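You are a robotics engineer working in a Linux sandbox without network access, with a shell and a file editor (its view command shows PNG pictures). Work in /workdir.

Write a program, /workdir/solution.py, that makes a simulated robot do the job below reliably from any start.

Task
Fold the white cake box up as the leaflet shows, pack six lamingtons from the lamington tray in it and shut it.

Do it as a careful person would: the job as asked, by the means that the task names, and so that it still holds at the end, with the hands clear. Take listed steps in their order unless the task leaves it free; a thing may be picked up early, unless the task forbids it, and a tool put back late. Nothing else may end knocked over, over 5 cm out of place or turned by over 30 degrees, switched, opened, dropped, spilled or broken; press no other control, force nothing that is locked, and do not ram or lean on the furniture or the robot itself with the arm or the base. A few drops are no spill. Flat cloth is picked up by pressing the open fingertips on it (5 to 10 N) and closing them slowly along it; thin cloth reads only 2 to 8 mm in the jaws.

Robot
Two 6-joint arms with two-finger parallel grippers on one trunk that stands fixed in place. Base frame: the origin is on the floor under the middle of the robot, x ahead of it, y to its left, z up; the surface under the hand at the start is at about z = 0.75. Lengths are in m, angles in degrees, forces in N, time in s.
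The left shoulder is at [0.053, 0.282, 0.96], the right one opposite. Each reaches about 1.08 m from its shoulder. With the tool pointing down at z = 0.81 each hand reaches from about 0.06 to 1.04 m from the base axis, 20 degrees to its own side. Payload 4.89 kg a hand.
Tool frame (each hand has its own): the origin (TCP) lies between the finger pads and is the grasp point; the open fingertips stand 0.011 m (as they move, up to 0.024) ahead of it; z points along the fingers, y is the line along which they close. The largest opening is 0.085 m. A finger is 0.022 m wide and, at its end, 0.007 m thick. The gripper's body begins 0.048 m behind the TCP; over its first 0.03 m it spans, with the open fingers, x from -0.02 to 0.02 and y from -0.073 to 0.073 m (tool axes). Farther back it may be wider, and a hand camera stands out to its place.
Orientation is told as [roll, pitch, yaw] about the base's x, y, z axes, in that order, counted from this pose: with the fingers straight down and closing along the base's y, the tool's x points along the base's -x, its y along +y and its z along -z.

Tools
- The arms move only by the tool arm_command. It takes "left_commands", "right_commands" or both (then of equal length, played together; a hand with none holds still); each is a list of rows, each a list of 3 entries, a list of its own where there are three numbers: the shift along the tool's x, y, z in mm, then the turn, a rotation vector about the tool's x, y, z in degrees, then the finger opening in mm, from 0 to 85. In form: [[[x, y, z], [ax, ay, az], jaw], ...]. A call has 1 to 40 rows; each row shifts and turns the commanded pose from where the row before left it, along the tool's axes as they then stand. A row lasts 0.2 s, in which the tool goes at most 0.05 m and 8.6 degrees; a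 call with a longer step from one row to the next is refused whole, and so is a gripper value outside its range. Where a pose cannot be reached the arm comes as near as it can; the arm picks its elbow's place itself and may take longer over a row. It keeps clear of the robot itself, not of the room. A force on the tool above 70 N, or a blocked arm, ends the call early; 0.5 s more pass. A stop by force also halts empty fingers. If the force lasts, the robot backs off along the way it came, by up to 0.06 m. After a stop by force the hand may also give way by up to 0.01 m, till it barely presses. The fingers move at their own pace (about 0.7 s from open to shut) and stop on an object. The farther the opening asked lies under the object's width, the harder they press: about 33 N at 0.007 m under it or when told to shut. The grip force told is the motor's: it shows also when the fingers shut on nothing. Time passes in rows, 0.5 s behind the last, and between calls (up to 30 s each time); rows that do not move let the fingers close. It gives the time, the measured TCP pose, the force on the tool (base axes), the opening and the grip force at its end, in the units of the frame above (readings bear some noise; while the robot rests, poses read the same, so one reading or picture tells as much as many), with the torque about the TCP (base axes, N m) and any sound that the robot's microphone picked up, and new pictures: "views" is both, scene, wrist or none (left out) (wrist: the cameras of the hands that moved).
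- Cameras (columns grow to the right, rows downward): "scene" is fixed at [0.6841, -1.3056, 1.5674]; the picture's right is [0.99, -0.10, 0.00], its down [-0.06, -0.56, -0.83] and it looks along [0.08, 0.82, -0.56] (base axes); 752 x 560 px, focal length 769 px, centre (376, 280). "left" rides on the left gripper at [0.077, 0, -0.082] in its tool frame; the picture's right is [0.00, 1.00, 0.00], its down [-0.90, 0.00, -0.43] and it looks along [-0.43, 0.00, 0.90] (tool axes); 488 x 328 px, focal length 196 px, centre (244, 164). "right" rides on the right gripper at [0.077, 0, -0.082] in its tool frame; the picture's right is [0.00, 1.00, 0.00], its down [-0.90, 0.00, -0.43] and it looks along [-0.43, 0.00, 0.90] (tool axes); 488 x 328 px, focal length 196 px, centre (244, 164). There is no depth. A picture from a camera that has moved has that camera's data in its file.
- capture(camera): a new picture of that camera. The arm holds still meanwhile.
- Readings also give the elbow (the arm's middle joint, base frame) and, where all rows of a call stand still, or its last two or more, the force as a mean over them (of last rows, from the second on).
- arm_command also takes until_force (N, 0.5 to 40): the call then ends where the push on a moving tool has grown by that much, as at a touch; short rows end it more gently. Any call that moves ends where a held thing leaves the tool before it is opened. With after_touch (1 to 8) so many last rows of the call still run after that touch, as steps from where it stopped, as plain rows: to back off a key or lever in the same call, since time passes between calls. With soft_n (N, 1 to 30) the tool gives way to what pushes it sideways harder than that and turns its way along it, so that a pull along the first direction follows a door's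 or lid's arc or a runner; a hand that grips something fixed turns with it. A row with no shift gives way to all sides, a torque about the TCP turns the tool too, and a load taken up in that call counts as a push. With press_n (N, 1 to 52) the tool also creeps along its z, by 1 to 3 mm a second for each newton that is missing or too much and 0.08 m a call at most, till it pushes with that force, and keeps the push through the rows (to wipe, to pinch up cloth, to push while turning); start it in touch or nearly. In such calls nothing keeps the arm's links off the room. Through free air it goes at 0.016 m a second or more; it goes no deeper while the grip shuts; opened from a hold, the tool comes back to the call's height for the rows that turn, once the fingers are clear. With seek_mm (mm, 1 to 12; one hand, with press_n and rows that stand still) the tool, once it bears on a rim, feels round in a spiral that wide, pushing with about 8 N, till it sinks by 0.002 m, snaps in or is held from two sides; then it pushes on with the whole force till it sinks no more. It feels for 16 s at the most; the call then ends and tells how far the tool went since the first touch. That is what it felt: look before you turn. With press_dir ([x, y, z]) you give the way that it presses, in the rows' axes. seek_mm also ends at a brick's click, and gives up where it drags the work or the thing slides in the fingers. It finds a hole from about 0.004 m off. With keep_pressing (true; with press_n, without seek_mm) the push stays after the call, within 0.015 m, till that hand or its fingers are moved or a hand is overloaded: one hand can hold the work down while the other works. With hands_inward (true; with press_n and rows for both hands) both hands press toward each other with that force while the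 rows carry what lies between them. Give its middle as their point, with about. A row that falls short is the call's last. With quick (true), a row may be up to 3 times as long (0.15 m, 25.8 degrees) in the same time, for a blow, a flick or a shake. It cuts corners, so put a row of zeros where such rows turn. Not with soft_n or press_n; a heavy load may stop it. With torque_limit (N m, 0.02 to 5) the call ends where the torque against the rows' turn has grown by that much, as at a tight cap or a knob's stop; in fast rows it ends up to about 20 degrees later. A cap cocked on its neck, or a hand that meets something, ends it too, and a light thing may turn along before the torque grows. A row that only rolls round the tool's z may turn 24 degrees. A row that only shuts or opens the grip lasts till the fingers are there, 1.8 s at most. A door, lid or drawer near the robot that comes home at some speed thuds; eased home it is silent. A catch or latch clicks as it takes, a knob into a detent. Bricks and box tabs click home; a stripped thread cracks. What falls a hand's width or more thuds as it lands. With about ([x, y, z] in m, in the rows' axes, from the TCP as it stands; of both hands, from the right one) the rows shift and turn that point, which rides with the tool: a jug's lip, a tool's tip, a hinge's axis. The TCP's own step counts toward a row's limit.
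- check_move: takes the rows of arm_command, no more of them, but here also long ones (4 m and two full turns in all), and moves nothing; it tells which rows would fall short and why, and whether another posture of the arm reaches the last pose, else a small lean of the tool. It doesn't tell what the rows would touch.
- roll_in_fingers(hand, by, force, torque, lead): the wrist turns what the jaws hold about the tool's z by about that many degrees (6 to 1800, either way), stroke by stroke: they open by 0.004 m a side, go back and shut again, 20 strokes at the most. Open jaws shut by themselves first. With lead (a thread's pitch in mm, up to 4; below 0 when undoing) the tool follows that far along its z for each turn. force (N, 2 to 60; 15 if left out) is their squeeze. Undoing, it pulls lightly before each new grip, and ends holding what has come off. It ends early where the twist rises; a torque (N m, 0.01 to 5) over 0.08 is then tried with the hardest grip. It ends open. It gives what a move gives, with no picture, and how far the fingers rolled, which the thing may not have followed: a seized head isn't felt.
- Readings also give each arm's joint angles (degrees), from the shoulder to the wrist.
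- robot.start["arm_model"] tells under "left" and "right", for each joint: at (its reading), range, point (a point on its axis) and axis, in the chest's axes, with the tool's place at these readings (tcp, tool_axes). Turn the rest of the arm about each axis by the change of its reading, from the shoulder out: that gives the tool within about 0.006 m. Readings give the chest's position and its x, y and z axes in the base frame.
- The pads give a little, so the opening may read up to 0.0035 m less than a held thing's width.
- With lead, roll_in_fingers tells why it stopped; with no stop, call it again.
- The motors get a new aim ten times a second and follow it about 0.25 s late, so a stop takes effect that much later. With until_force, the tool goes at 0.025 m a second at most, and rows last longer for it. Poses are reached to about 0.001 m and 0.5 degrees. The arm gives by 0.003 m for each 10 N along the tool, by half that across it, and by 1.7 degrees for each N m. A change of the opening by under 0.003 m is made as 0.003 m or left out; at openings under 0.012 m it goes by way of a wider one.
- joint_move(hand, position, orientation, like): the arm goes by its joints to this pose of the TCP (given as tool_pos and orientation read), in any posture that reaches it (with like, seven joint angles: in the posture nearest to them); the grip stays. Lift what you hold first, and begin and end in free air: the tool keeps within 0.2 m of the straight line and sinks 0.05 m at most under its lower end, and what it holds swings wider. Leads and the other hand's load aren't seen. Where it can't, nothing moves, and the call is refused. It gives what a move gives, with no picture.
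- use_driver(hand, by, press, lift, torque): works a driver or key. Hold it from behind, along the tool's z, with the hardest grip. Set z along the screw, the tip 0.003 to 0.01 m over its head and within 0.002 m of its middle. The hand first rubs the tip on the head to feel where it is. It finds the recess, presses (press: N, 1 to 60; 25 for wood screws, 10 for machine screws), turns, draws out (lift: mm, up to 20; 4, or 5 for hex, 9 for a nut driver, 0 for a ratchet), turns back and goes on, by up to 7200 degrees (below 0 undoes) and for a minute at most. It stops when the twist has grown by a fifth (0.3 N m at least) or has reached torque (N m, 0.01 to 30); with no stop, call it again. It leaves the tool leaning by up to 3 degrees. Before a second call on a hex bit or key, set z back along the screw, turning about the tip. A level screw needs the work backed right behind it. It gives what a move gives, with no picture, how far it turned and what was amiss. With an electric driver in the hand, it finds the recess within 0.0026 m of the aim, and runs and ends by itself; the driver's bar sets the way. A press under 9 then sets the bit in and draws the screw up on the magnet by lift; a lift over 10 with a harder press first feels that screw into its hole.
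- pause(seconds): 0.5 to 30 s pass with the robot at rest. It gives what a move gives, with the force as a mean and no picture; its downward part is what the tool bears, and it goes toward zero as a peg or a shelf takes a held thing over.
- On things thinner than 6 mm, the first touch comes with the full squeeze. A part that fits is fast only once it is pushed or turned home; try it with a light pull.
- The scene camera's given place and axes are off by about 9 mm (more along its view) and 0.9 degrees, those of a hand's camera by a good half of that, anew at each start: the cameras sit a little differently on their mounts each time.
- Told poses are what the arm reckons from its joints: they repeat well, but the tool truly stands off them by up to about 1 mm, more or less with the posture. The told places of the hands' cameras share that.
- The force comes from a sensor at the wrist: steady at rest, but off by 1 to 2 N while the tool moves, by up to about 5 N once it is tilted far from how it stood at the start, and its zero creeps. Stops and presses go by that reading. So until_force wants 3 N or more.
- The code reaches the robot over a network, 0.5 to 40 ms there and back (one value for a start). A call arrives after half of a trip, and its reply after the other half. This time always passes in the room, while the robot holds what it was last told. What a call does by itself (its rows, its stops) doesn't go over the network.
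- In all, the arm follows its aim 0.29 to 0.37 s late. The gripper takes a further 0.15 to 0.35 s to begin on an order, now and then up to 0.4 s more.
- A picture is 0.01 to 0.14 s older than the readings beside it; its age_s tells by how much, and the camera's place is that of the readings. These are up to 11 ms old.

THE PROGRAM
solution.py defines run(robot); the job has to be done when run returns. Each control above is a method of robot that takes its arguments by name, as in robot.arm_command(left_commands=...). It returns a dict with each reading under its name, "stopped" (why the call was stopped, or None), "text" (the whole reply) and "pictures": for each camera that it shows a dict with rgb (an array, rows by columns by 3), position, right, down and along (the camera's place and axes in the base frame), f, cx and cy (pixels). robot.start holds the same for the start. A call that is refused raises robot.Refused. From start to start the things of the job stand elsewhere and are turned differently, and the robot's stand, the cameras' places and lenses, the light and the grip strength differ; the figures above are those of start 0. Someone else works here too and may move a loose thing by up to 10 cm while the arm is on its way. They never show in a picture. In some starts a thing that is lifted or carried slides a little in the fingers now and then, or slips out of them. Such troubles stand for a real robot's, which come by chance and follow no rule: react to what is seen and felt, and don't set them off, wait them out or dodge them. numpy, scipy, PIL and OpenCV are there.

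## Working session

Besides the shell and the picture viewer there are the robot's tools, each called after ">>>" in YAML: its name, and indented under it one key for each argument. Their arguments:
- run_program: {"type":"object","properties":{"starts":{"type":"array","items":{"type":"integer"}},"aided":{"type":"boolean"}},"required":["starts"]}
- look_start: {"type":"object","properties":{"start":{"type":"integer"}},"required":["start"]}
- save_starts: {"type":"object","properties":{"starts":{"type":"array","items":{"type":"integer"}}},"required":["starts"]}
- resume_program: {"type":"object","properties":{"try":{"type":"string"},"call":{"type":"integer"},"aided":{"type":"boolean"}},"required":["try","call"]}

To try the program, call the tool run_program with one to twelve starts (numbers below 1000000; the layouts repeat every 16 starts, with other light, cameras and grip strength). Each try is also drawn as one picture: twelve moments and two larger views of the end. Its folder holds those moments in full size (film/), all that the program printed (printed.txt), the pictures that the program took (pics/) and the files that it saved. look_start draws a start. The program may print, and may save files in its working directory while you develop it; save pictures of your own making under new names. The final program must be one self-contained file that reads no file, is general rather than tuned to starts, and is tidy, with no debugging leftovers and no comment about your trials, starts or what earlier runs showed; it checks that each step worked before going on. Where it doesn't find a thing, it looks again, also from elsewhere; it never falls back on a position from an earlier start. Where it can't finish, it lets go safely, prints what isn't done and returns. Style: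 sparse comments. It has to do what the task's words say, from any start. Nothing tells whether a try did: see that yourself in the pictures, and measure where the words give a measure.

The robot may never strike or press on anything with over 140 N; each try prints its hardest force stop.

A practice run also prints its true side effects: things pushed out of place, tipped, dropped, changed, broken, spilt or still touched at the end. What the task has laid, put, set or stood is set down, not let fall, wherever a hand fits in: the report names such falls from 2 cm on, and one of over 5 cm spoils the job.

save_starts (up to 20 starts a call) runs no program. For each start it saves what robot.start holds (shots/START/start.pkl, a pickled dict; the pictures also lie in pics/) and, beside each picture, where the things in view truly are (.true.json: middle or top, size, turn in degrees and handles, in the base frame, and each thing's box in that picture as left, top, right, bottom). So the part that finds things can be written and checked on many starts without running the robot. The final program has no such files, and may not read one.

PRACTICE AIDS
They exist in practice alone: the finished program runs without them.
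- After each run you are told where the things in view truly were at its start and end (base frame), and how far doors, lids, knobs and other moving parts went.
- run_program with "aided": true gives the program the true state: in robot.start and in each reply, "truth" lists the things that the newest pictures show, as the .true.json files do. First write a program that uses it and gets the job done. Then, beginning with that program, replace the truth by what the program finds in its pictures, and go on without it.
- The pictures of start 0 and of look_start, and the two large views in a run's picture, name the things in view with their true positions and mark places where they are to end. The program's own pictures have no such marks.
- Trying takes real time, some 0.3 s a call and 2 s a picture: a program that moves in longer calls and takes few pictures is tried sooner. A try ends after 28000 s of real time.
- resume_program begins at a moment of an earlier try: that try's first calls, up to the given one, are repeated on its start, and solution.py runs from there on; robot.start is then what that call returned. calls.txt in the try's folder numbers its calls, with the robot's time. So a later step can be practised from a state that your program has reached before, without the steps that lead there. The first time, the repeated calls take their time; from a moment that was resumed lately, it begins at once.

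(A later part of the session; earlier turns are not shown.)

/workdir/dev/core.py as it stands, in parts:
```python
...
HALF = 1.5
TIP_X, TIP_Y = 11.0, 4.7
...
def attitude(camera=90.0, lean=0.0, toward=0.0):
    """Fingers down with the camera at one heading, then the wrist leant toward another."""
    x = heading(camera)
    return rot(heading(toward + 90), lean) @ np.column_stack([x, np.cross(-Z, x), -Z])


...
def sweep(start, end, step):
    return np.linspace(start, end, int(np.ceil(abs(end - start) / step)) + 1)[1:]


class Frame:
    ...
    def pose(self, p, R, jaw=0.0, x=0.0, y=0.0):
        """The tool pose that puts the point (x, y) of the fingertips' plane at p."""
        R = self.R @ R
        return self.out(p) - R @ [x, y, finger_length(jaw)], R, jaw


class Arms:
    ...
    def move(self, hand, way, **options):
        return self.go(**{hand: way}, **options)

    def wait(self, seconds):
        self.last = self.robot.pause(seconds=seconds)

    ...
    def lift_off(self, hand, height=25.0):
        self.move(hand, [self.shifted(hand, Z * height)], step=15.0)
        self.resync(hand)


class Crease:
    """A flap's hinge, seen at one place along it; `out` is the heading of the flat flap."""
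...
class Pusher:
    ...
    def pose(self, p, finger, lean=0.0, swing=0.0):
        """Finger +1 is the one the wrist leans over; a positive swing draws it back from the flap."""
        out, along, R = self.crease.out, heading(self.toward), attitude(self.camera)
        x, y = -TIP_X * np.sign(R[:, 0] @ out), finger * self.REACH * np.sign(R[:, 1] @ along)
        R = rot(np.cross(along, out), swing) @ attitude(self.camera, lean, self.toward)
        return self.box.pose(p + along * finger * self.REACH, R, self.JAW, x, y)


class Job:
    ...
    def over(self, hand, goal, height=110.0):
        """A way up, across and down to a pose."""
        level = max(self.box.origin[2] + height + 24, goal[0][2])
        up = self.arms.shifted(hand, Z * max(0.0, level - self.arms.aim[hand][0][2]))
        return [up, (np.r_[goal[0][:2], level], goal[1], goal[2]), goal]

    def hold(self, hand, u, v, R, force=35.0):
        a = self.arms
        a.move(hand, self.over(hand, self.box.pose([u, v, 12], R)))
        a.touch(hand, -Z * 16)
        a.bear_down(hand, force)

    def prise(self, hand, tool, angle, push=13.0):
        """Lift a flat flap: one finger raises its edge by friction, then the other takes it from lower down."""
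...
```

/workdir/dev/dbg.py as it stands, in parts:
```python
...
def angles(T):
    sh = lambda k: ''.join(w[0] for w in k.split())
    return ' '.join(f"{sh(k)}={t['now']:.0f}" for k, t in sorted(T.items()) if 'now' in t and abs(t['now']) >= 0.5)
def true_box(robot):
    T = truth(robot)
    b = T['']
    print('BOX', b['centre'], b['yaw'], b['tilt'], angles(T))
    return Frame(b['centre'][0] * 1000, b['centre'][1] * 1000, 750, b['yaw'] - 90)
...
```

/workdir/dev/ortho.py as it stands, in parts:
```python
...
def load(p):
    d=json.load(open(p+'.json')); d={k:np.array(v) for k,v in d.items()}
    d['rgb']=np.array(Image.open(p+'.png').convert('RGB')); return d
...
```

```bash
cd /workdir && ls dev runs && cat dev/core.py
```

```text
dev:
core.py
dbg.py
e1.py
e2.py
e3.py
e4.py
lib0.py
mk.sh
mont.py
ortho.py
x1.py

runs:
002_start4
003_start7
004_start7
005_start7
006_start7
007_start3
008_start3
009_start11
010_start11
011_start11
012_start11
013_start11
014_start11
015_start11
import numpy as np
import cv2
from scipy.spatial.transform import Rotation as Rot

HANDS = ('left', 'right')
DOWN = np.diag([-1.0, 1.0, -1.0])
X, Y, Z = np.eye(3)
HALF = 1.5
TIP_X, TIP_Y = 11.0, 4.7


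def rot(axis, deg):
    axis = np.asarray(axis, float)
    return Rot.from_rotvec(axis / np.linalg.norm(axis) * np.radians(deg)).as_matrix()


def heading(deg):
    return np.array([np.cos(np.radians(deg)), np.sin(np.radians(deg)), 0.0])


def attitude(camera=90.0, lean=0.0, toward=0.0):
    """Fingers down with the camera at one heading, then the wrist leant toward another."""
    x = heading(camera)
    return rot(heading(toward + 90), lean) @ np.column_stack([x, np.cross(-Z, x), -Z])


def finger_length(jaw):
    return np.interp(jaw, [0, 10, 20, 30, 40, 50, 60, 70, 85], [24.0, 24.5, 24.3, 23.6, 22.5, 21.1, 19.2, 16.6, 11.2])


def sweep(start, end, step):
    return np.linspace(start, end, int(np.ceil(abs(end - start) / step)) + 1)[1:]


class Frame:
    """A level frame on the table. All lengths are in mm."""

    def __init__(self, x, y, z, yaw):
        self.origin, self.yaw, self.R = np.array([x, y, z], float), yaw, rot(Z, yaw)

    def out(self, p):
        return self.origin + np.asarray(p, float) @ self.R.T

    def into(self, p):
        return (np.asarray(p, float) - self.origin) @ self.R

    def pose(self, p, R, jaw=0.0, x=0.0, y=0.0):
        """The tool pose that puts the point (x, y) of the fingertips' plane at p."""
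        R = self.R @ R
        return self.out(p) - R @ [x, y, finger_length(jaw)], R, jaw


class Arms:
    def __init__(self, robot):
        self.robot, self.last = robot, robot.start
        self.aim = {h: self.measured(h) + (min(85.0, self.opening(h)),) for h in HANDS}

    def measured(self, hand):
        turn = Rot.from_euler('xyz', self.last[hand + '_orientation'], degrees=True)
        return np.array(self.last[hand + '_tool_pos']) * 1000, turn.as_matrix() @ DOWN

    def opening(self, hand):
        return self.last[hand + '_opening'] * 1000

    def force(self, hand):
        return np.array(self.last[hand + '_contact_force'])

    def tip(self, hand):
        p, R = self.measured(hand)
        return p + R[:, 2] * finger_length(self.opening(hand))

    def resync(self, hand):
        self.aim[hand] = self.measured(hand) + (self.aim[hand][2],)

    def shifted(self, hand, by, jaw=None):
        p, R, j = self.aim[hand]
        return p + by, R, j if jaw is None else jaw

    def rows(self, hand, way, step, turn):
        p, R, _ = self.aim[hand]
        rows = []
        for q, Q, jaw in way:
            spin = Rot.from_matrix(R.T @ Q).as_rotvec(degrees=True)
            n = max(1, int(np.ceil(max(np.linalg.norm(q - p) / step, np.linalg.norm(spin) / turn) - 1e-6)))
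            for _ in range(n):
                rows.append([(R.T @ (q - p) / n).tolist(), (spin / n).tolist(), float(jaw)])
                R = R @ Rot.from_rotvec(spin / n, degrees=True).as_matrix()
            p = q
        return rows

    def go(self, step=45.0, turn=8.4, left=None, right=None, **options):
        ways = {h: w for h, w in zip(HANDS, (left, right)) if w}
        rows = {h: self.rows(h, w, step, turn) for h, w in ways.items()}
        n = max(map(len, rows.values()))
        for h, r in rows.items():
            r += [[[0, 0, 0], [0, 0, 0], r[-1][2]]] * (n - len(r))
            self.aim[h] = ways[h][-1]
        for i in range(0, n, 40):
            self.last = self.robot.arm_command(**{h + '_commands': r[i:i + 40] for h, r in rows.items()}, **options)
            self.note(ways, options)
            if self.last['stopped']:
                break
        if self.last['stopped'] or 'press_n' in options:
            for h in ways:
                self.resync(h)
        return not self.last['stopped']

    def note(self, ways, options):
        pass

    def move(self, hand, way, **options):
        return self.go(**{hand: way}, **options)

    def wait(self, seconds):
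        self.last = self.robot.pause(seconds=seconds)

    def touch(self, hand, by, force=3.0):
        return not self.move(hand, [self.shifted(hand, by)], step=2.0, until_force=force)

    def bear_down(self, hand, force, way=None, **options):
        down = self.aim[hand][1].T @ -Z
        return self.move(hand, way or [self.aim[hand]] * 3, press_n=force, press_dir=down.tolist(), keep_pressing=True, **options)

    def lift_off(self, hand, height=25.0):
        self.move(hand, [self.shifted(hand, Z * height)], step=15.0)
        self.resync(hand)


class Crease:
    """A flap's hinge, seen at one place along it; `out` is the heading of the flat flap."""

    def __init__(self, u, v, out, width):
        self.at, self.heading, self.out, self.width = np.array([u, v, HALF]), out, heading(out), width

    def point(self, angle, radius):
        """A point on the flap's outer face."""
        c, s = np.cos(np.radians(angle)), np.sin(np.radians(angle))
        return self.at + self.out * (radius * c + HALF * s) + Z * (radius * s - HALF * c)

    def push_point(self, angle, lap=10.0):
        """Where a fingertip's edge stands when it holds the flap at that angle."""
        if angle <= 90:
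            return self.point(angle, self.width) - Z * lap
        return self.point(angle, self.width - lap)


class Pusher:
    """Two slightly parted fingers, side by side along a flap's edge."""
    JAW = 20.0
    REACH = JAW / 2 + TIP_Y

    def __init__(self, box, crease, camera, toward):
        self.box, self.crease, self.camera, self.toward = box, crease, camera, toward

    def pose(self, p, finger, lean=0.0, swing=0.0):
        """Finger +1 is the one the wrist leans over; a positive swing draws it back from the flap."""
        out, along, R = self.crease.out, heading(self.toward), attitude(self.camera)
        x, y = -TIP_X * np.sign(R[:, 0] @ out), finger * self.REACH * np.sign(R[:, 1] @ along)
        R = rot(np.cross(along, out), swing) @ attitude(self.camera, lean, self.toward)
        return self.box.pose(p + along * finger * self.REACH, R, self.JAW, x, y)


class Job:
    def __init__(self, arms, box):
        self.arms, self.box = arms, box

    def over(self, hand, goal, height=110.0):
        """A way up, across and down to a pose."""
        level = max(self.box.origin[2] + height + 24, goal[0][2])
        up = self.arms.shifted(hand, Z * max(0.0, level - self.arms.aim[hand][0][2]))
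        return [up, (np.r_[goal[0][:2], level], goal[1], goal[2]), goal]

    def hold(self, hand, u, v, R, force=35.0):
        a = self.arms
        a.move(hand, self.over(hand, self.box.pose([u, v, 12], R)))
        a.touch(hand, -Z * 16)
        a.bear_down(hand, force)

    def prise(self, hand, tool, angle, push=13.0):
        """Lift a flat flap: one finger raises its edge by friction, then the other takes it from lower down."""
        a, crease = self.arms, tool.crease
        w, out = crease.width, self.box.R @ crease.out
        a.move(hand, self.over(hand, tool.pose(crease.point(0, w + 6) + Z * 5, -1, 0, 6)))
        zero = a.force(hand)
        a.touch(hand, -Z * 7)
        floor = Z * (np.clip(self.box.into(a.tip(hand))[2], -1.5, 1.5) + 0.3)
        give = push / 3
        for _ in range(4):
            a.move(hand, [tool.pose(crease.point(0, w - give) + floor, -1, 0, 6)], step=4.0)
            missing = push - (a.force(hand) - zero) @ out
            self.log('load', hand)
            if abs(missing) < 0.2 * push:
                break
            give += missing / 3
        sprung = (a.measured(hand)[0] - a.aim[hand][0]) @ out
        crease.at = crease.at + crease.out * (sprung - give) + floor
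        rise, lean = 7.0, np.degrees(np.arcsin(6.5 / (2 * tool.REACH)))
        first = np.degrees(rise / w)
        way = [tool.pose(crease.point(first * k, w - sprung), -1, lean * k, 6) for k in (1 / 3, 2 / 3, 1)]
        way += [tool.pose(crease.point(first, w - sprung), -1, lean, 0)]
        for t in np.r_[first, sweep(first, angle, 270 / w)]:
            give = sprung * np.interp(t, [20, 50], [1, 0.15])
            lap = np.interp(t, [60, 90], [6.5, 10])
            way.append(tool.pose(crease.push_point(t, lap) - crease.out * give * (t < 90), 1, lean, -4))
        a.move(hand, way)
        self.log('folded', hand)
        return lean

    def fold(self, hand, crease, camera, toward, angle, dwell):
        a, tool = self.arms, Pusher(self.box, crease, camera, toward)
        lean = self.prise(hand, tool, angle)
        a.wait(dwell)
        self.log('held', hand, True)
        back = [crease.push_point(t) for t in sweep(angle, 0.55 * angle - 8, 15)]
        a.move(hand, [tool.pose(p, 1, lean, -4) for p in back + [back[-1] + crease.out * 10 + Z * 5]])
        self.log('rest', hand, True)

    def log(self, *a):
        pass
```

```bash
cd /workdir && cat dev/dbg.py dev/x1.py dev/mk.sh dev/mont.py dev/ortho.py; cat runs/015_start11/calls.txt | tail -20
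```

```text
np.set_printoptions(suppress=True, precision=1, linewidth=200)
def truth(robot, cams=('scene', 'left', 'right')):
    T = {}
    for c in cams:
        for t in robot.capture(camera=c).get('truth', []):
            if t['name'].startswith('white'): T[t['name'][15:]] = t
    return T
def angles(T):
    sh = lambda k: ''.join(w[0] for w in k.split())
    return ' '.join(f"{sh(k)}={t['now']:.0f}" for k, t in sorted(T.items()) if 'now' in t and abs(t['now']) >= 0.5)
def true_box(robot):
    T = truth(robot)
    b = T['']
    print('BOX', b['centre'], b['yaw'], b['tilt'], angles(T))
    return Frame(b['centre'][0] * 1000, b['centre'][1] * 1000, 750, b['yaw'] - 90)
def _note(self, ways, options):
    r = self.last
    if r['stopped'] and 'as much as was asked' not in r['stopped']: print('STOP', r['stopped'][:200])
    for l in r['text'].split('\n'):
        if ':' not in l or l.split(':')[0] not in KNOWN:
            if 'as much as was asked' not in l and 'joints allow' not in l: print('  TXT', l[:200])
KNOWN = {'time_s', 'chest position', 'chest axes'} | {h + k for h in HANDS for k in ('_tool_pos', '_orientation', '_contact_force', '_torque', '_opening', '_gripper_force', '_joint angles', '_elbow', '_mean force', '_still pressing with')}
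Arms.note = _note
_go = Arms.go
def go(self, *a, **k):
    ok = _go(self, *a, **k)
    for h in HANDS:
        if k.get(h):
            e = self.measured(h)[0] - self.aim[h][0]
            if np.linalg.norm(e) > 7: print('MISS', h, e, self.force(h))
    return ok
Arms.go = go
def _log(self, tag, hand=None, look=False):
    a = self.arms
    o = f"{a.last['time_s']:.0f}s {tag}"
    for h in ([hand] if hand else HANDS):
        o += f" {h[0]} {self.box.into(a.tip(h))} F{self.box.R.T @ a.force(h)}" + (f" j{a.opening(h):.1f}" if a.opening(h) > .5 else '')
    if look: o += ' ' + angles(truth(a.robot))
    print(o)
Job.log = _log
def run(robot):
    a = Arms(robot)
    j = Job(a, true_box(robot))
    R = attitude(90)
    a.move('right', j.over('right', j.box.pose([0, 0, 8], R, 85)))
    a.touch('right', -Z * 12)
    a.bear_down('right', 8)
    goal = Frame(715, -200, 750, 87)
    z = j.box.into(a.tip('right'))[2]
    a.bear_down('right', 8, [goal.pose([0, 0, z], R, 85)], step=5.0)
    a.lift_off('right')
    j.box = true_box(robot)
    a.move('right', j.over('right', j.box.pose([-20, -168, 100], R)))
    j.hold('left', 35, 0, attitude(90, 30, 10))
    j.fold('right', Crease(-15, -96.5, -90, 55), 90, 180, 136, 7)
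    true_box(robot)
    j.fold('right', Crease(-15, 96.5, 90, 55), 90, 180, 136, 7)
    true_box(robot)
#!/bin/sh
cd /workdir; cat dev/core.py dev/dbg.py dev/$1.py > solution.py; python3 -m py_compile solution.py
import sys
from PIL import Image
out, cols, sc = sys.argv[1], int(sys.argv[2]), float(sys.argv[3])
ims=[Image.open(f).convert('RGB') for f in sys.argv[4:]]
ims=[i.resize((int(i.width*sc),int(i.height*sc)),Image.LANCZOS) for i in ims]
w=max(i.width for i in ims);h=max(i.height for i in ims)
W=Image.new('RGB',(w*cols,h*((len(ims)+cols-1)//cols)))
for k,i in enumerate(ims): W.paste(i,((k%cols)*w,(k//cols)*h))
W.save(out)
import json,numpy as np,cv2,sys
from PIL import Image
def load(p):
    d=json.load(open(p+'.json')); d={k:np.array(v) for k,v in d.items()}
    d['rgb']=np.array(Image.open(p+'.png').convert('RGB')); return d
def proj(c,P):
    D=P-c['position']; z=D@c['along']
    return np.stack([c['cx']+c['f']*(D@c['right'])/z, c['cy']+c['f']*(D@c['down'])/z],-1)
def ortho(c,ctr,a,u0,u1,v0,v1,res,z=0.753):
    u,v=np.meshgrid(np.arange(u0,u1,res),np.arange(v1,v0,-res))
    a=np.radians(a)
    P=np.stack([ctr[0]+u*np.cos(a)-v*np.sin(a),ctr[1]+u*np.sin(a)+v*np.cos(a),u*0+z],-1)
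    q=proj(c,P).astype(np.float32)-0.5
    return cv2.remap(c['rgb'],q[...,0],q[...,1],cv2.INTER_CUBIC)
26 39.9 s capture
27 39.9 s capture
28 39.9 s capture
29 40.0 s capture
30 40.0 s capture
31 43.0 s arm_command
32 44.6 s arm_command
33 45.9 s arm_command
34 52.9 s arm_command
35 60.4 s pause
36 60.5 s capture
37 60.5 s capture
38 60.5 s capture
39 62.4 s arm_command
40 62.4 s capture
41 62.4 s capture
42 62.4 s capture
43 62.4 s capture
44 62.5 s capture
45 62.5 s capture
```

```bash
cd /workdir && ls runs/015_start11 runs/015_start11/film start0/pics; cat runs/015_start11/printed.txt; python3 -c "
import json
d=json.load(open('shots/11/pics/000_scene.true.json'))
for t in (d if isinstance(d,list) else d.get('things',d)): print(t)
"
```

```text
runs/015_start11:
calls.txt
film
film.png
pics
printed.txt
solution.py

runs/015_start11/film:
00_0s.png
01_5s.png
02_9s.png
03_21s.png
04_30s.png
05_38s.png
06_40s.png
07_46s.png
08_53s.png
09_60s.png
10_62s.png
11_62s.png

start0/pics:
000_left.json
000_left.png
000_right.json
000_right.png
000_scene.json
000_scene.png
BOX [0.712, -0.152, 0.751] -173.0 0 
BOX [0.716, -0.19, 0.752] -179.0 0 
23s load r [ -14.1 -163.6    1.4] F[  1.1 -14.7  -0.2] j19.6
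30s folded r [-16.1 -76.8  37.9] F[ 0.9 -4.6  1.7] j19.6
38s held r [-16.2 -76.5  37.8] F[ 0.3 -4.1  1.8] j19.6 lbe=-1 lfe=-1 ls=135
40s rest r [ -16.  -140.4   49.5] F[-0.5 -0.5 -1. ] j20.0 lbe=-1 lfe=-1 ls=79
BOX [0.716, -0.191, 0.751] -179.0 0 lbe=-1 lfe=-1 ls=79
46s load r [-13.4 163.    1.2] F[ 0.2 11.9  5.2] j19.6
53s folded r [-16.2  75.8  37.6] F[0.2 1.7 2.2] j19.6
60s held r [-16.3  75.6  37.4] F[0.1 1.1 2.5] j19.6 lbe=-1 lfe=-1 ls=79 rs=134
62s rest r [-16.1 139.9  49.2] F[-0.3 -1.1 -0.5] j20.0 lbe=-1 lfe=-1 ls=79 rs=79
BOX [0.718, -0.191, 0.751] -179.0 0 lbe=-1 lfe=-1 ls=79 rs=79
{'name': 'white cake box', 'centre': [0.712, -0.152, 0.751], 'size': [0.193, 0.148, 0.003], 'yaw': -173.0, 'tilt': 0, 'foot_top_z': [0.75, 0.753], 'box': [295, 305, 413, 383]}
{'name': 'lamington', 'centre': [0.648, 0.213, 0.769], 'size': [0.04, 0.04, 0.03], 'yaw': -121.0, 'tilt': 0, 'foot_top_z': [0.754, 0.784], 'box': [304, 193, 329, 218]}
{'name': 'white cake box inside', 'top': [0.712, -0.154, 0.753], 'size': [0.166, 0.111], 'yaw': -173.0}
{'name': 'lamington', 'centre': [0.681, 0.281, 0.769], 'size': [0.04, 0.04, 0.03], 'yaw': -113.0, 'tilt': 0, 'foot_top_z': [0.754, 0.784], 'box': [319, 174, 343, 197]}
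{'name': 'lamington', 'centre': [0.818, 0.215, 0.769], 'size': [0.04, 0.04, 0.03], 'yaw': -110.0, 'tilt': 0, 'foot_top_z': [0.754, 0.784], 'box': [384, 190, 406, 213]}
{'name': 'lamington', 'centre': [0.749, 0.248, 0.769], 'size': [0.04, 0.04, 0.03], 'yaw': -118.0, 'tilt': 0, 'foot_top_z': [0.754, 0.784], 'box': [351, 181, 375, 205]}
{'name': 'lamington', 'centre': [0.785, 0.147, 0.769], 'size': [0.04, 0.04, 0.03], 'yaw': -119.0, 'tilt': 0, 'foot_top_z': [0.754, 0.784], 'box': [369, 211, 394, 236]}
{'name': 'lamington', 'centre': [0.716, 0.18, 0.769], 'size': [0.04, 0.04, 0.03], 'yaw': -112.0, 'tilt': 0, 'foot_top_z': [0.754, 0.784], 'box': [336, 202, 361, 227]}
{'name': 'white cake box right side', 'centre': [0.588, -0.167, 0.751], 'moves': 'turns', 'axis': [-0.11, 0.99, 0.0], 'pivot': [0.616, -0.163, 0.751], 'now': 0.0, 'shut_open': [90.0, 0.0], 'box': [266, 319, 303, 386]}
{'name': 'white cake box right back ear', 'centre': [0.6, -0.266, 0.751], 'handles': [[0.607, -0.288, 0.751]], 'moves': 'turns', 'axis': [-0.99, -0.11, 0.0], 'pivot': [0.596, -0.237, 0.751], 'now': 0.0, 'shut_open': [90.0, 0.0], 'box': [272, 381, 304, 414]}
{'name': 'white cake box right front ear', 'centre': [0.577, -0.067, 0.751], 'handles': [[0.579, -0.044, 0.751]], 'moves': 'turns', 'axis': [0.99, 0.11, 0.0], 'pivot': [0.58, -0.096, 0.751], 'now': -0.0, 'shut_open': [90.0, 0.0], 'box': [265, 296, 293, 323]}
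{'name': 'white cake box back wall', 'centre': [0.723, -0.253, 0.751], 'moves': 'turns', 'axis': [-0.99, -0.11, 0.0], 'pivot': [0.72, -0.226, 0.751], 'now': -0.0, 'shut_open': [90.0, 0.0], 'box': [303, 366, 419, 410]}
{'name': 'white cake box front wall', 'centre': [0.7, -0.051, 0.751], 'moves': 'turns', 'axis': [0.99, 0.11, 0.0], 'pivot': [0.703, -0.079, 0.751], 'now': -0.0, 'shut_open': [90.0, 0.0], 'box': [292, 284, 397, 318]}
{'name': 'white cake box right lid wing', 'centre': [0.623, -0.365, 0.751], 'handles': [[0.606, -0.381, 0.751]], 'moves': 'turns', 'axis': [-0.11, 0.99, 0.0], 'pivot': [0.643, -0.36, 0.751], 'now': 0.0, 'shut_open': [90.0, 0.0], 'box': [284, 412, 318, 479]}
{'name': 'white cake box wall top', 'centre': [0.697, -0.021, 0.751], 'moves': 'turns', 'axis': [0.99, 0.11, 0.0], 'pivot': [0.697, -0.024, 0.751], 'now': -0.0, 'shut_open': [90.0, 0.0], 'box': [293, 282, 390, 296]}
{'name': 'white cake box inner wall', 'centre': [0.693, 0.01, 0.751], 'handles': [[0.691, 0.029, 0.751]], 'moves': 'turns', 'axis': [0.99, 0.11, 0.0], 'pivot': [0.696, -0.017, 0.751], 'now': -0.0, 'shut_open': [90.0, 0.0], 'box': [292, 263, 389, 294]}
```

View /workdir/runs/015_start11/film.png

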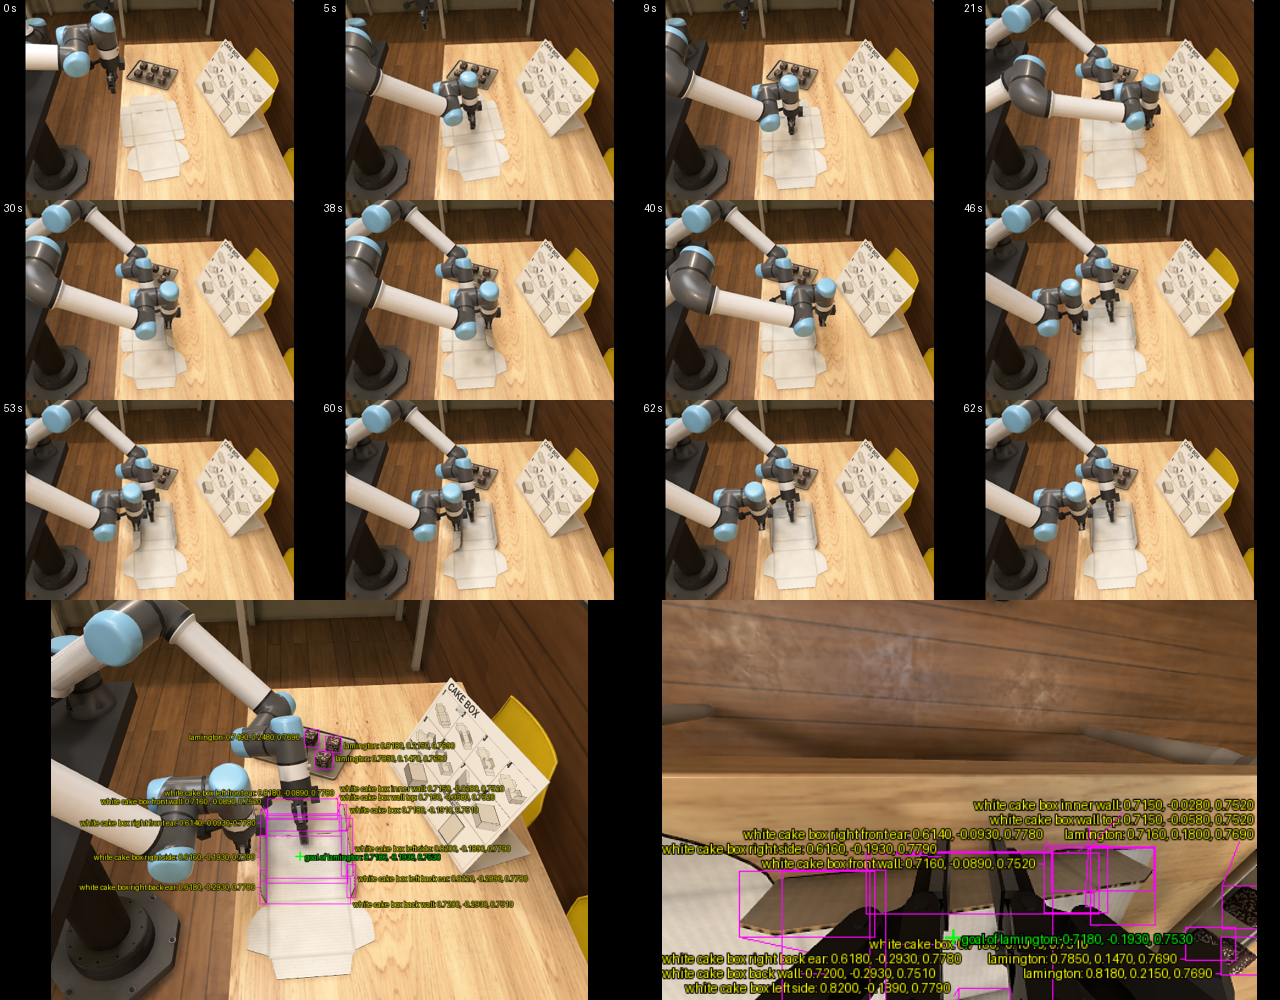

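```bash
cd /workdir && python3 - <<'E'
s=open('dev/core.py').read()
s=s.replace('''    def log(self, *a):
        pass''','''    def ear_pose(self, end, side, angle, gap=0.0, radius=40.0, height=30.0):
        """Upright shut fingers against the outer face of an ear."""
        c, s = np.cos(np.radians([SIDE_REST, angle])), np.sin(np.radians([SIDE_REST, angle]))
        up, inward = np.array([0, side * c[0], s[0]]), np.array([0, -side * s[0], c[0]])
        along, normal = end * c[1] * X + s[1] * inward, end * s[1] * X - c[1] * inward
        p = np.array([end * 71, side * 96.5, HALF]) + up * height + along * radius
        R = attitude(90)
        clear = HALF + gap + np.abs(normal @ R[:, :2]) @ [TIP_X, TIP_Y] + max(0.0, -normal[2]) * (54 - height)
        return self.box.pose(p + normal * [1, 1, 0] * clear, R)

    def tuck(self, hand, end, side, angle, dwell):
        a = self.arms
        a.move(hand, self.over(hand, self.ear_pose(end, side, 0, 9), 85))
        a.move(hand, [self.ear_pose(end, side, t) for t in sweep(-15, angle, 15)])
        self.log('ear', hand)
        a.wait(dwell)
        self.log('held', hand, True)
        way = [self.ear_pose(end, side, t) for t in sweep(angle, 0.55 * angle - 12, 20)]
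        a.move(hand, way + [(way[-1][0] + Z * 50,) + way[-1][1:]])
        self.log('rest', hand, True)

    def log(self, *a):
        pass''')
s=s.replace("TIP_X, TIP_Y = 11.0, 4.7","TIP_X, TIP_Y = 11.0, 4.7\nSIDE_REST = 81.0")
open('dev/core.py','w').write(s)
E
cat > dev/x2.py <<'E'
def run(robot):
    a = Arms(robot)
    j = Job(a, true_box(robot))
    j.tuck('right', -1, 1, 155, 3)
    j.tuck('right', -1, -1, 155, 3)
    a.move('right', j.over('right', j.box.pose([-130, 0, 110], attitude(90, 30, 180))))
    a.lift_off('left')
    a.move('left', j.over('left', j.box.pose([130, 0, 110], attitude(90))))
    j.box = true_box(robot)
    j.hold('right', -15, 0, attitude(90, 30, 170))
    j.tuck('left', 1, 1, 150, 1)
    j.tuck('left', 1, -1, 150, 1)
    true_box(robot)
E
dev/mk.sh x2
```

```text
(no output)
```

>>> resume_program:
  try: "015_start11"
  call: 45
  aided: true

```text
start 11: the program ran to its end; ended at 113 s after 55 calls; force stops 0; side effects: cake box is still touched; picture: runs/016_start11/film.png
truly, at the start (base frame, m): white cake box middle [0.712, -0.152, 0.751], turned -173.0 degrees; lamington middle [0.648, 0.213, 0.769], turned -121.0 degrees; white cake box inside top [0.712, -0.154, 0.753], turned -173.0 degrees; lamington middle [0.681, 0.281, 0.769], turned -113.0 degrees; lamington middle [0.818, 0.215, 0.769], turned -110.0 degrees; lamington middle [0.749, 0.248, 0.769], turned -118.0 degrees; lamington middle [0.785, 0.147, 0.769], turned -119.0 degrees; lamington middle [0.716, 0.18, 0.769], turned -112.0 degrees; white cake box right side middle [0.588, -0.167, 0.751], turned to 0.0 degrees (shut 90.0, open 0.0); white cake box right back ear middle [0.6, -0.266, 0.751], turned to 0.0 degrees (shut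 90.0, open 0.0); white cake box right front ear middle [0.577, -0.067, 0.751], turned to -0.0 degrees (shut 90.0, open 0.0); white cake box back wall middle [0.723, -0.253, 0.751], turned to -0.0 degrees (shut 90.0, open 0.0); white cake box front wall middle [0.7, -0.051, 0.751], turned to -0.0 degrees (shut 90.0, open 0.0); white cake box right lid wing middle [0.623, -0.365, 0.751], turned to 0.0 degrees (shut 90.0, open 0.0); white cake box wall top middle [0.697, -0.021, 0.751], turned to -0.0 degrees (shut 90.0, open 0.0); white cake box inner wall middle [0.693, 0.01, 0.751], turned to -0.0 degrees (shut 90.0, open 0.0)
truly, at the end (base frame, m): white cake box middle [0.718, -0.189, 0.751], turned -179.0 degrees; lamington middle [0.648, 0.213, 0.769], turned -121.0 degrees; white cake box inside top [0.718, -0.191, 0.753], turned -179.0 degrees; lamington middle [0.681, 0.281, 0.769], turned -113.0 degrees; lamington middle [0.818, 0.215, 0.769], turned -110.0 degrees; lamington middle [0.749, 0.248, 0.769], turned -118.0 degrees; lamington middle [0.785, 0.147, 0.769], turned -119.0 degrees; lamington middle [0.716, 0.18, 0.769], turned -112.0 degrees; white cake box back wall middle [0.72, -0.291, 0.752], turned to 0.4 degrees (shut 90.0, open 0.0); white cake box right back ear middle [0.642, -0.264, 0.787], turned to 86.1 degrees (shut 90.0, open 0.0); white cake box left back ear middle [0.797, -0.261, 0.787], turned to 84.7 degrees (shut 90.0, open 0.0); white cake box right side middle [0.613, -0.192, 0.778], turned to 72.1 degrees (shut 90.0, open 0.0); white cake box left side middle [0.823, -0.187, 0.778], turned to 72.0 degrees (shut 90.0, open 0.0); white cake box right front ear middle [0.638, -0.115, 0.787], turned to 78.1 degrees (shut 90.0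, open 0.0); white cake box front wall middle [0.715, -0.088, 0.752], turned to 0.4 degrees (shut 90.0, open 0.0); white cake box left front ear middle [0.821, -0.087, 0.777], turned to -1.2 degrees (shut 90.0, open 0.0)
truly, parts that move: white cake box right side turns from 90 (shut) to 0 (open) degrees: 0 at the start, 0 to 134.4 on the way, 72.1 at the end; white cake box right back ear turns from 90 (shut) to 0 (open) degrees: 0 at the start, -0.4 to 151.7 on the way, 86.1 at the end; white cake box right front ear turns from 90 (shut) to 0 (open) degrees: -0 at the start, -0.4 to 144.7 on the way, 78.1 at the end; white cake box back wall turns from 90 (shut) to 0 (open) degrees: -0 at the start, -0 to 0.5 on the way, 0.4 at the end; white cake box front wall turns from 90 (shut) to 0 (open) degrees: -0 at the start, -0 to 0.9 on the way, 0.4 at the end; white cake box right lid wing turns from 90 (shut) to 0 (open) degrees: 0 at the start, 0 to 0.1 on the way, 0.1 at the end; white cake box wall top turns from 90 (shut) to 0 (open) degrees: -0 at the start, -0 to -0 on the way, 0 at the end; white cake box inner wall turns from 90 (shut) to 0 (open) degrees: -0 at the start, -0 to -0 on the way, 0 at the end
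BOX [0.718, -0.191, 0.751] -179.0 0 lbe=-1 lfe=-1 ls=79 rs=79
68s ear r [-40.1  72.5  34.3] F[-0.3 -0.5  0.3]
71s held r [-40.3  72.7  34.3] F[-0.3 -0.7  0.3] lbe=-1 lfe=-1 ls=79 rbe=151 rs=72
73s rest r [-92.2  66.6  86.8] F[ 0.4 -0.4 -0.3] lfe=-1 ls=79 rbe=86 rs=72
78s ear r [-39.4 -72.1  33.6] F[-0.5  0.4  0.4]
82s held r [-39.6 -72.2  33.8] F[-0.1  0.7  0.3] bw=0 fw=1 lbe=149 lfe=-1 ls=73 l=-1 rbe=86 rs=72
84s rest r [-91.9 -66.6  86.9] F[ 0.4  0.2 -0.5] bw=0 fw=1 lbe=85 lfe=-1 ls=72 l=-1 rbe=86 rs=72
MISS left [ -2.1  -0.3 -18.7] [-0.8 -0.4  1. ]
BOX [0.717, -0.189, 0.752] -179.0 0 fw=1 lbe=85 lfe=-1 l=-1 rbe=86
101s ear l [41.8 70.  35.8] F[ 0.6 -0.4  0.4]
102s held l [42.1 69.8 35.8] F[ 0.4 -0.6  0.4] lbe=85 ls=72 rbe=86 rfe=144 rs=74
104s rest l [93.  67.1 88.1] F[-0.1 -0.3 -0.9] lbe=85 ls=72 rbe=86 rfe=78 rs=72
  TXT left hand out of reach, approached as far as the arm can: row 6 (row 6: joint 3 at its end (1 is at the shoulder); short by 0.014 m and 0.0 degrees)
MISS left [-13.5  -0.6  54.6] [-0.2 -0.4  0.2]
MISS left [-13.9  -1.3  55.5] [ 0.5  0.1 -0.2]
109s ear l [ 41.8 -56.2  89.8] F[ 0.1 -0.5 -0.2]
111s held l [ 41.9 -56.   89.5] F[ 0.1 -0.   0. ] lbe=85 lfe=-1 ls=72 rbe=86 rfe=78 rs=72
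MISS left [-13.7  -1.1  55.4] [-0.1 -0.2 -0.4]
113s rest l [ 93.6 -53.9 142.4] F[-0.2  0.1 -0.4] lbe=85 lfe=-1 ls=72 rbe=86 rfe=78 rs=72
BOX [0.718, -0.189, 0.751] -179.0 0 lbe=85 lfe=-1 ls=72 rbe=86 rfe=78 rs=72
```

```bash
cd /workdir && python3 - <<'E'
s=open('dev/core.py').read()
s=s.replace("SIDE_REST = 81.0","SIDE_REST = 76.0")
s=s.replace('''class Pusher:''','''def front_point(wall, roll, radius):
    """A point on the outer face of the inner wall, with the front wall and the roll-over at these angles."""
    arm = lambda t: X * np.cos(np.radians(t)) + Z * np.sin(np.radians(t))
    hinge = np.array([74, 0, HALF]) + 55 * arm(wall) + 6.6 * arm(wall + roll / 2)
    return hinge + radius * arm(wall + roll) + HALF * arm(wall + roll - 90)


class Pusher:''')
s=s.replace('''    def log(self, *a):
        pass''','''    def crease_front(self):
        a = self.arms
        tool = Pusher(self.box, Crease(74, 0, 0, 113), 0, 90)
        lean = self.prise('left', tool, 90)

        def at(wall, roll):
            beyond = np.interp(wall + roll, [160, 185], [0, 1])
            p = front_point(wall, roll, 42 - 4 * beyond) - X * 2 * TIP_X * beyond
            return tool.pose(p, 1, lean, 0)

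        for roll in (15, 30, 45, 60, 75, 90, 105, 120, 130):
            a.move('left', [at(92, roll - 5), at(92, roll)])
            self.log(f'roll {roll}', 'left', True)
        a.wait(5)
        self.log('held', 'left', True)
        way = [at(92, r) for r in sweep(130, 70, 15)] + [at(w, 65) for w in sweep(92, 42, 10)]
        a.move('left', way + [(way[-1][0] + Z * 30,) + way[-1][1:]])
        self.log('rest', 'left', True)

    def log(self, *a):
        pass''')
open('dev/core.py','w').write(s)
E
cat > dev/x3.py <<'E'
def run(robot):
    a = Arms(robot)
    j = Job(a, true_box(robot))
    a.lift_off('left', 45)
    j.hold('left', 160, 0, attitude(90, 30, 10), 15)
    j.tuck('right', 1, 1, 150, 1)
    j.tuck('right', 1, -1, 150, 1)
    a.lift_off('left')
    a.move('left', j.over('left', j.box.pose([200, 0, 110], attitude(0))))
    j.box = true_box(robot)
    j.hold('right', -45, 0, attitude(90, 35, 180))
    j.crease_front()
    true_box(robot)
E
dev/mk.sh x3; cat runs/016_start11/calls.txt | sed -n 45,80p
```

```text
45 62.5 s capture
46 62.5 s capture
47 62.6 s capture
48 62.6 s capture
49 64.5 s arm_command
50 67.5 s arm_command
51 71.0 s pause
52 71.0 s capture
53 71.1 s capture
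54 71.1 s capture
55 73.1 s arm_command
56 73.2 s capture
57 73.2 s capture
58 73.2 s capture
59 75.4 s arm_command
60 78.5 s arm_command
61 82.0 s pause
62 82.0 s capture
63 82.0 s capture
64 82.1 s capture
65 84.1 s arm_command
66 84.1 s capture
67 84.2 s capture
68 84.2 s capture
69 86.0 s arm_command
70 87.1 s arm_command
71 89.3 s arm_command
72 89.3 s capture
73 89.4 s capture
74 89.4 s capture
75 92.3 s arm_command
76 94.0 s arm_command
77 95.2 s arm_command
78 97.9 s arm_command
79 100.8 s arm_command
80 102.3 s pause
```

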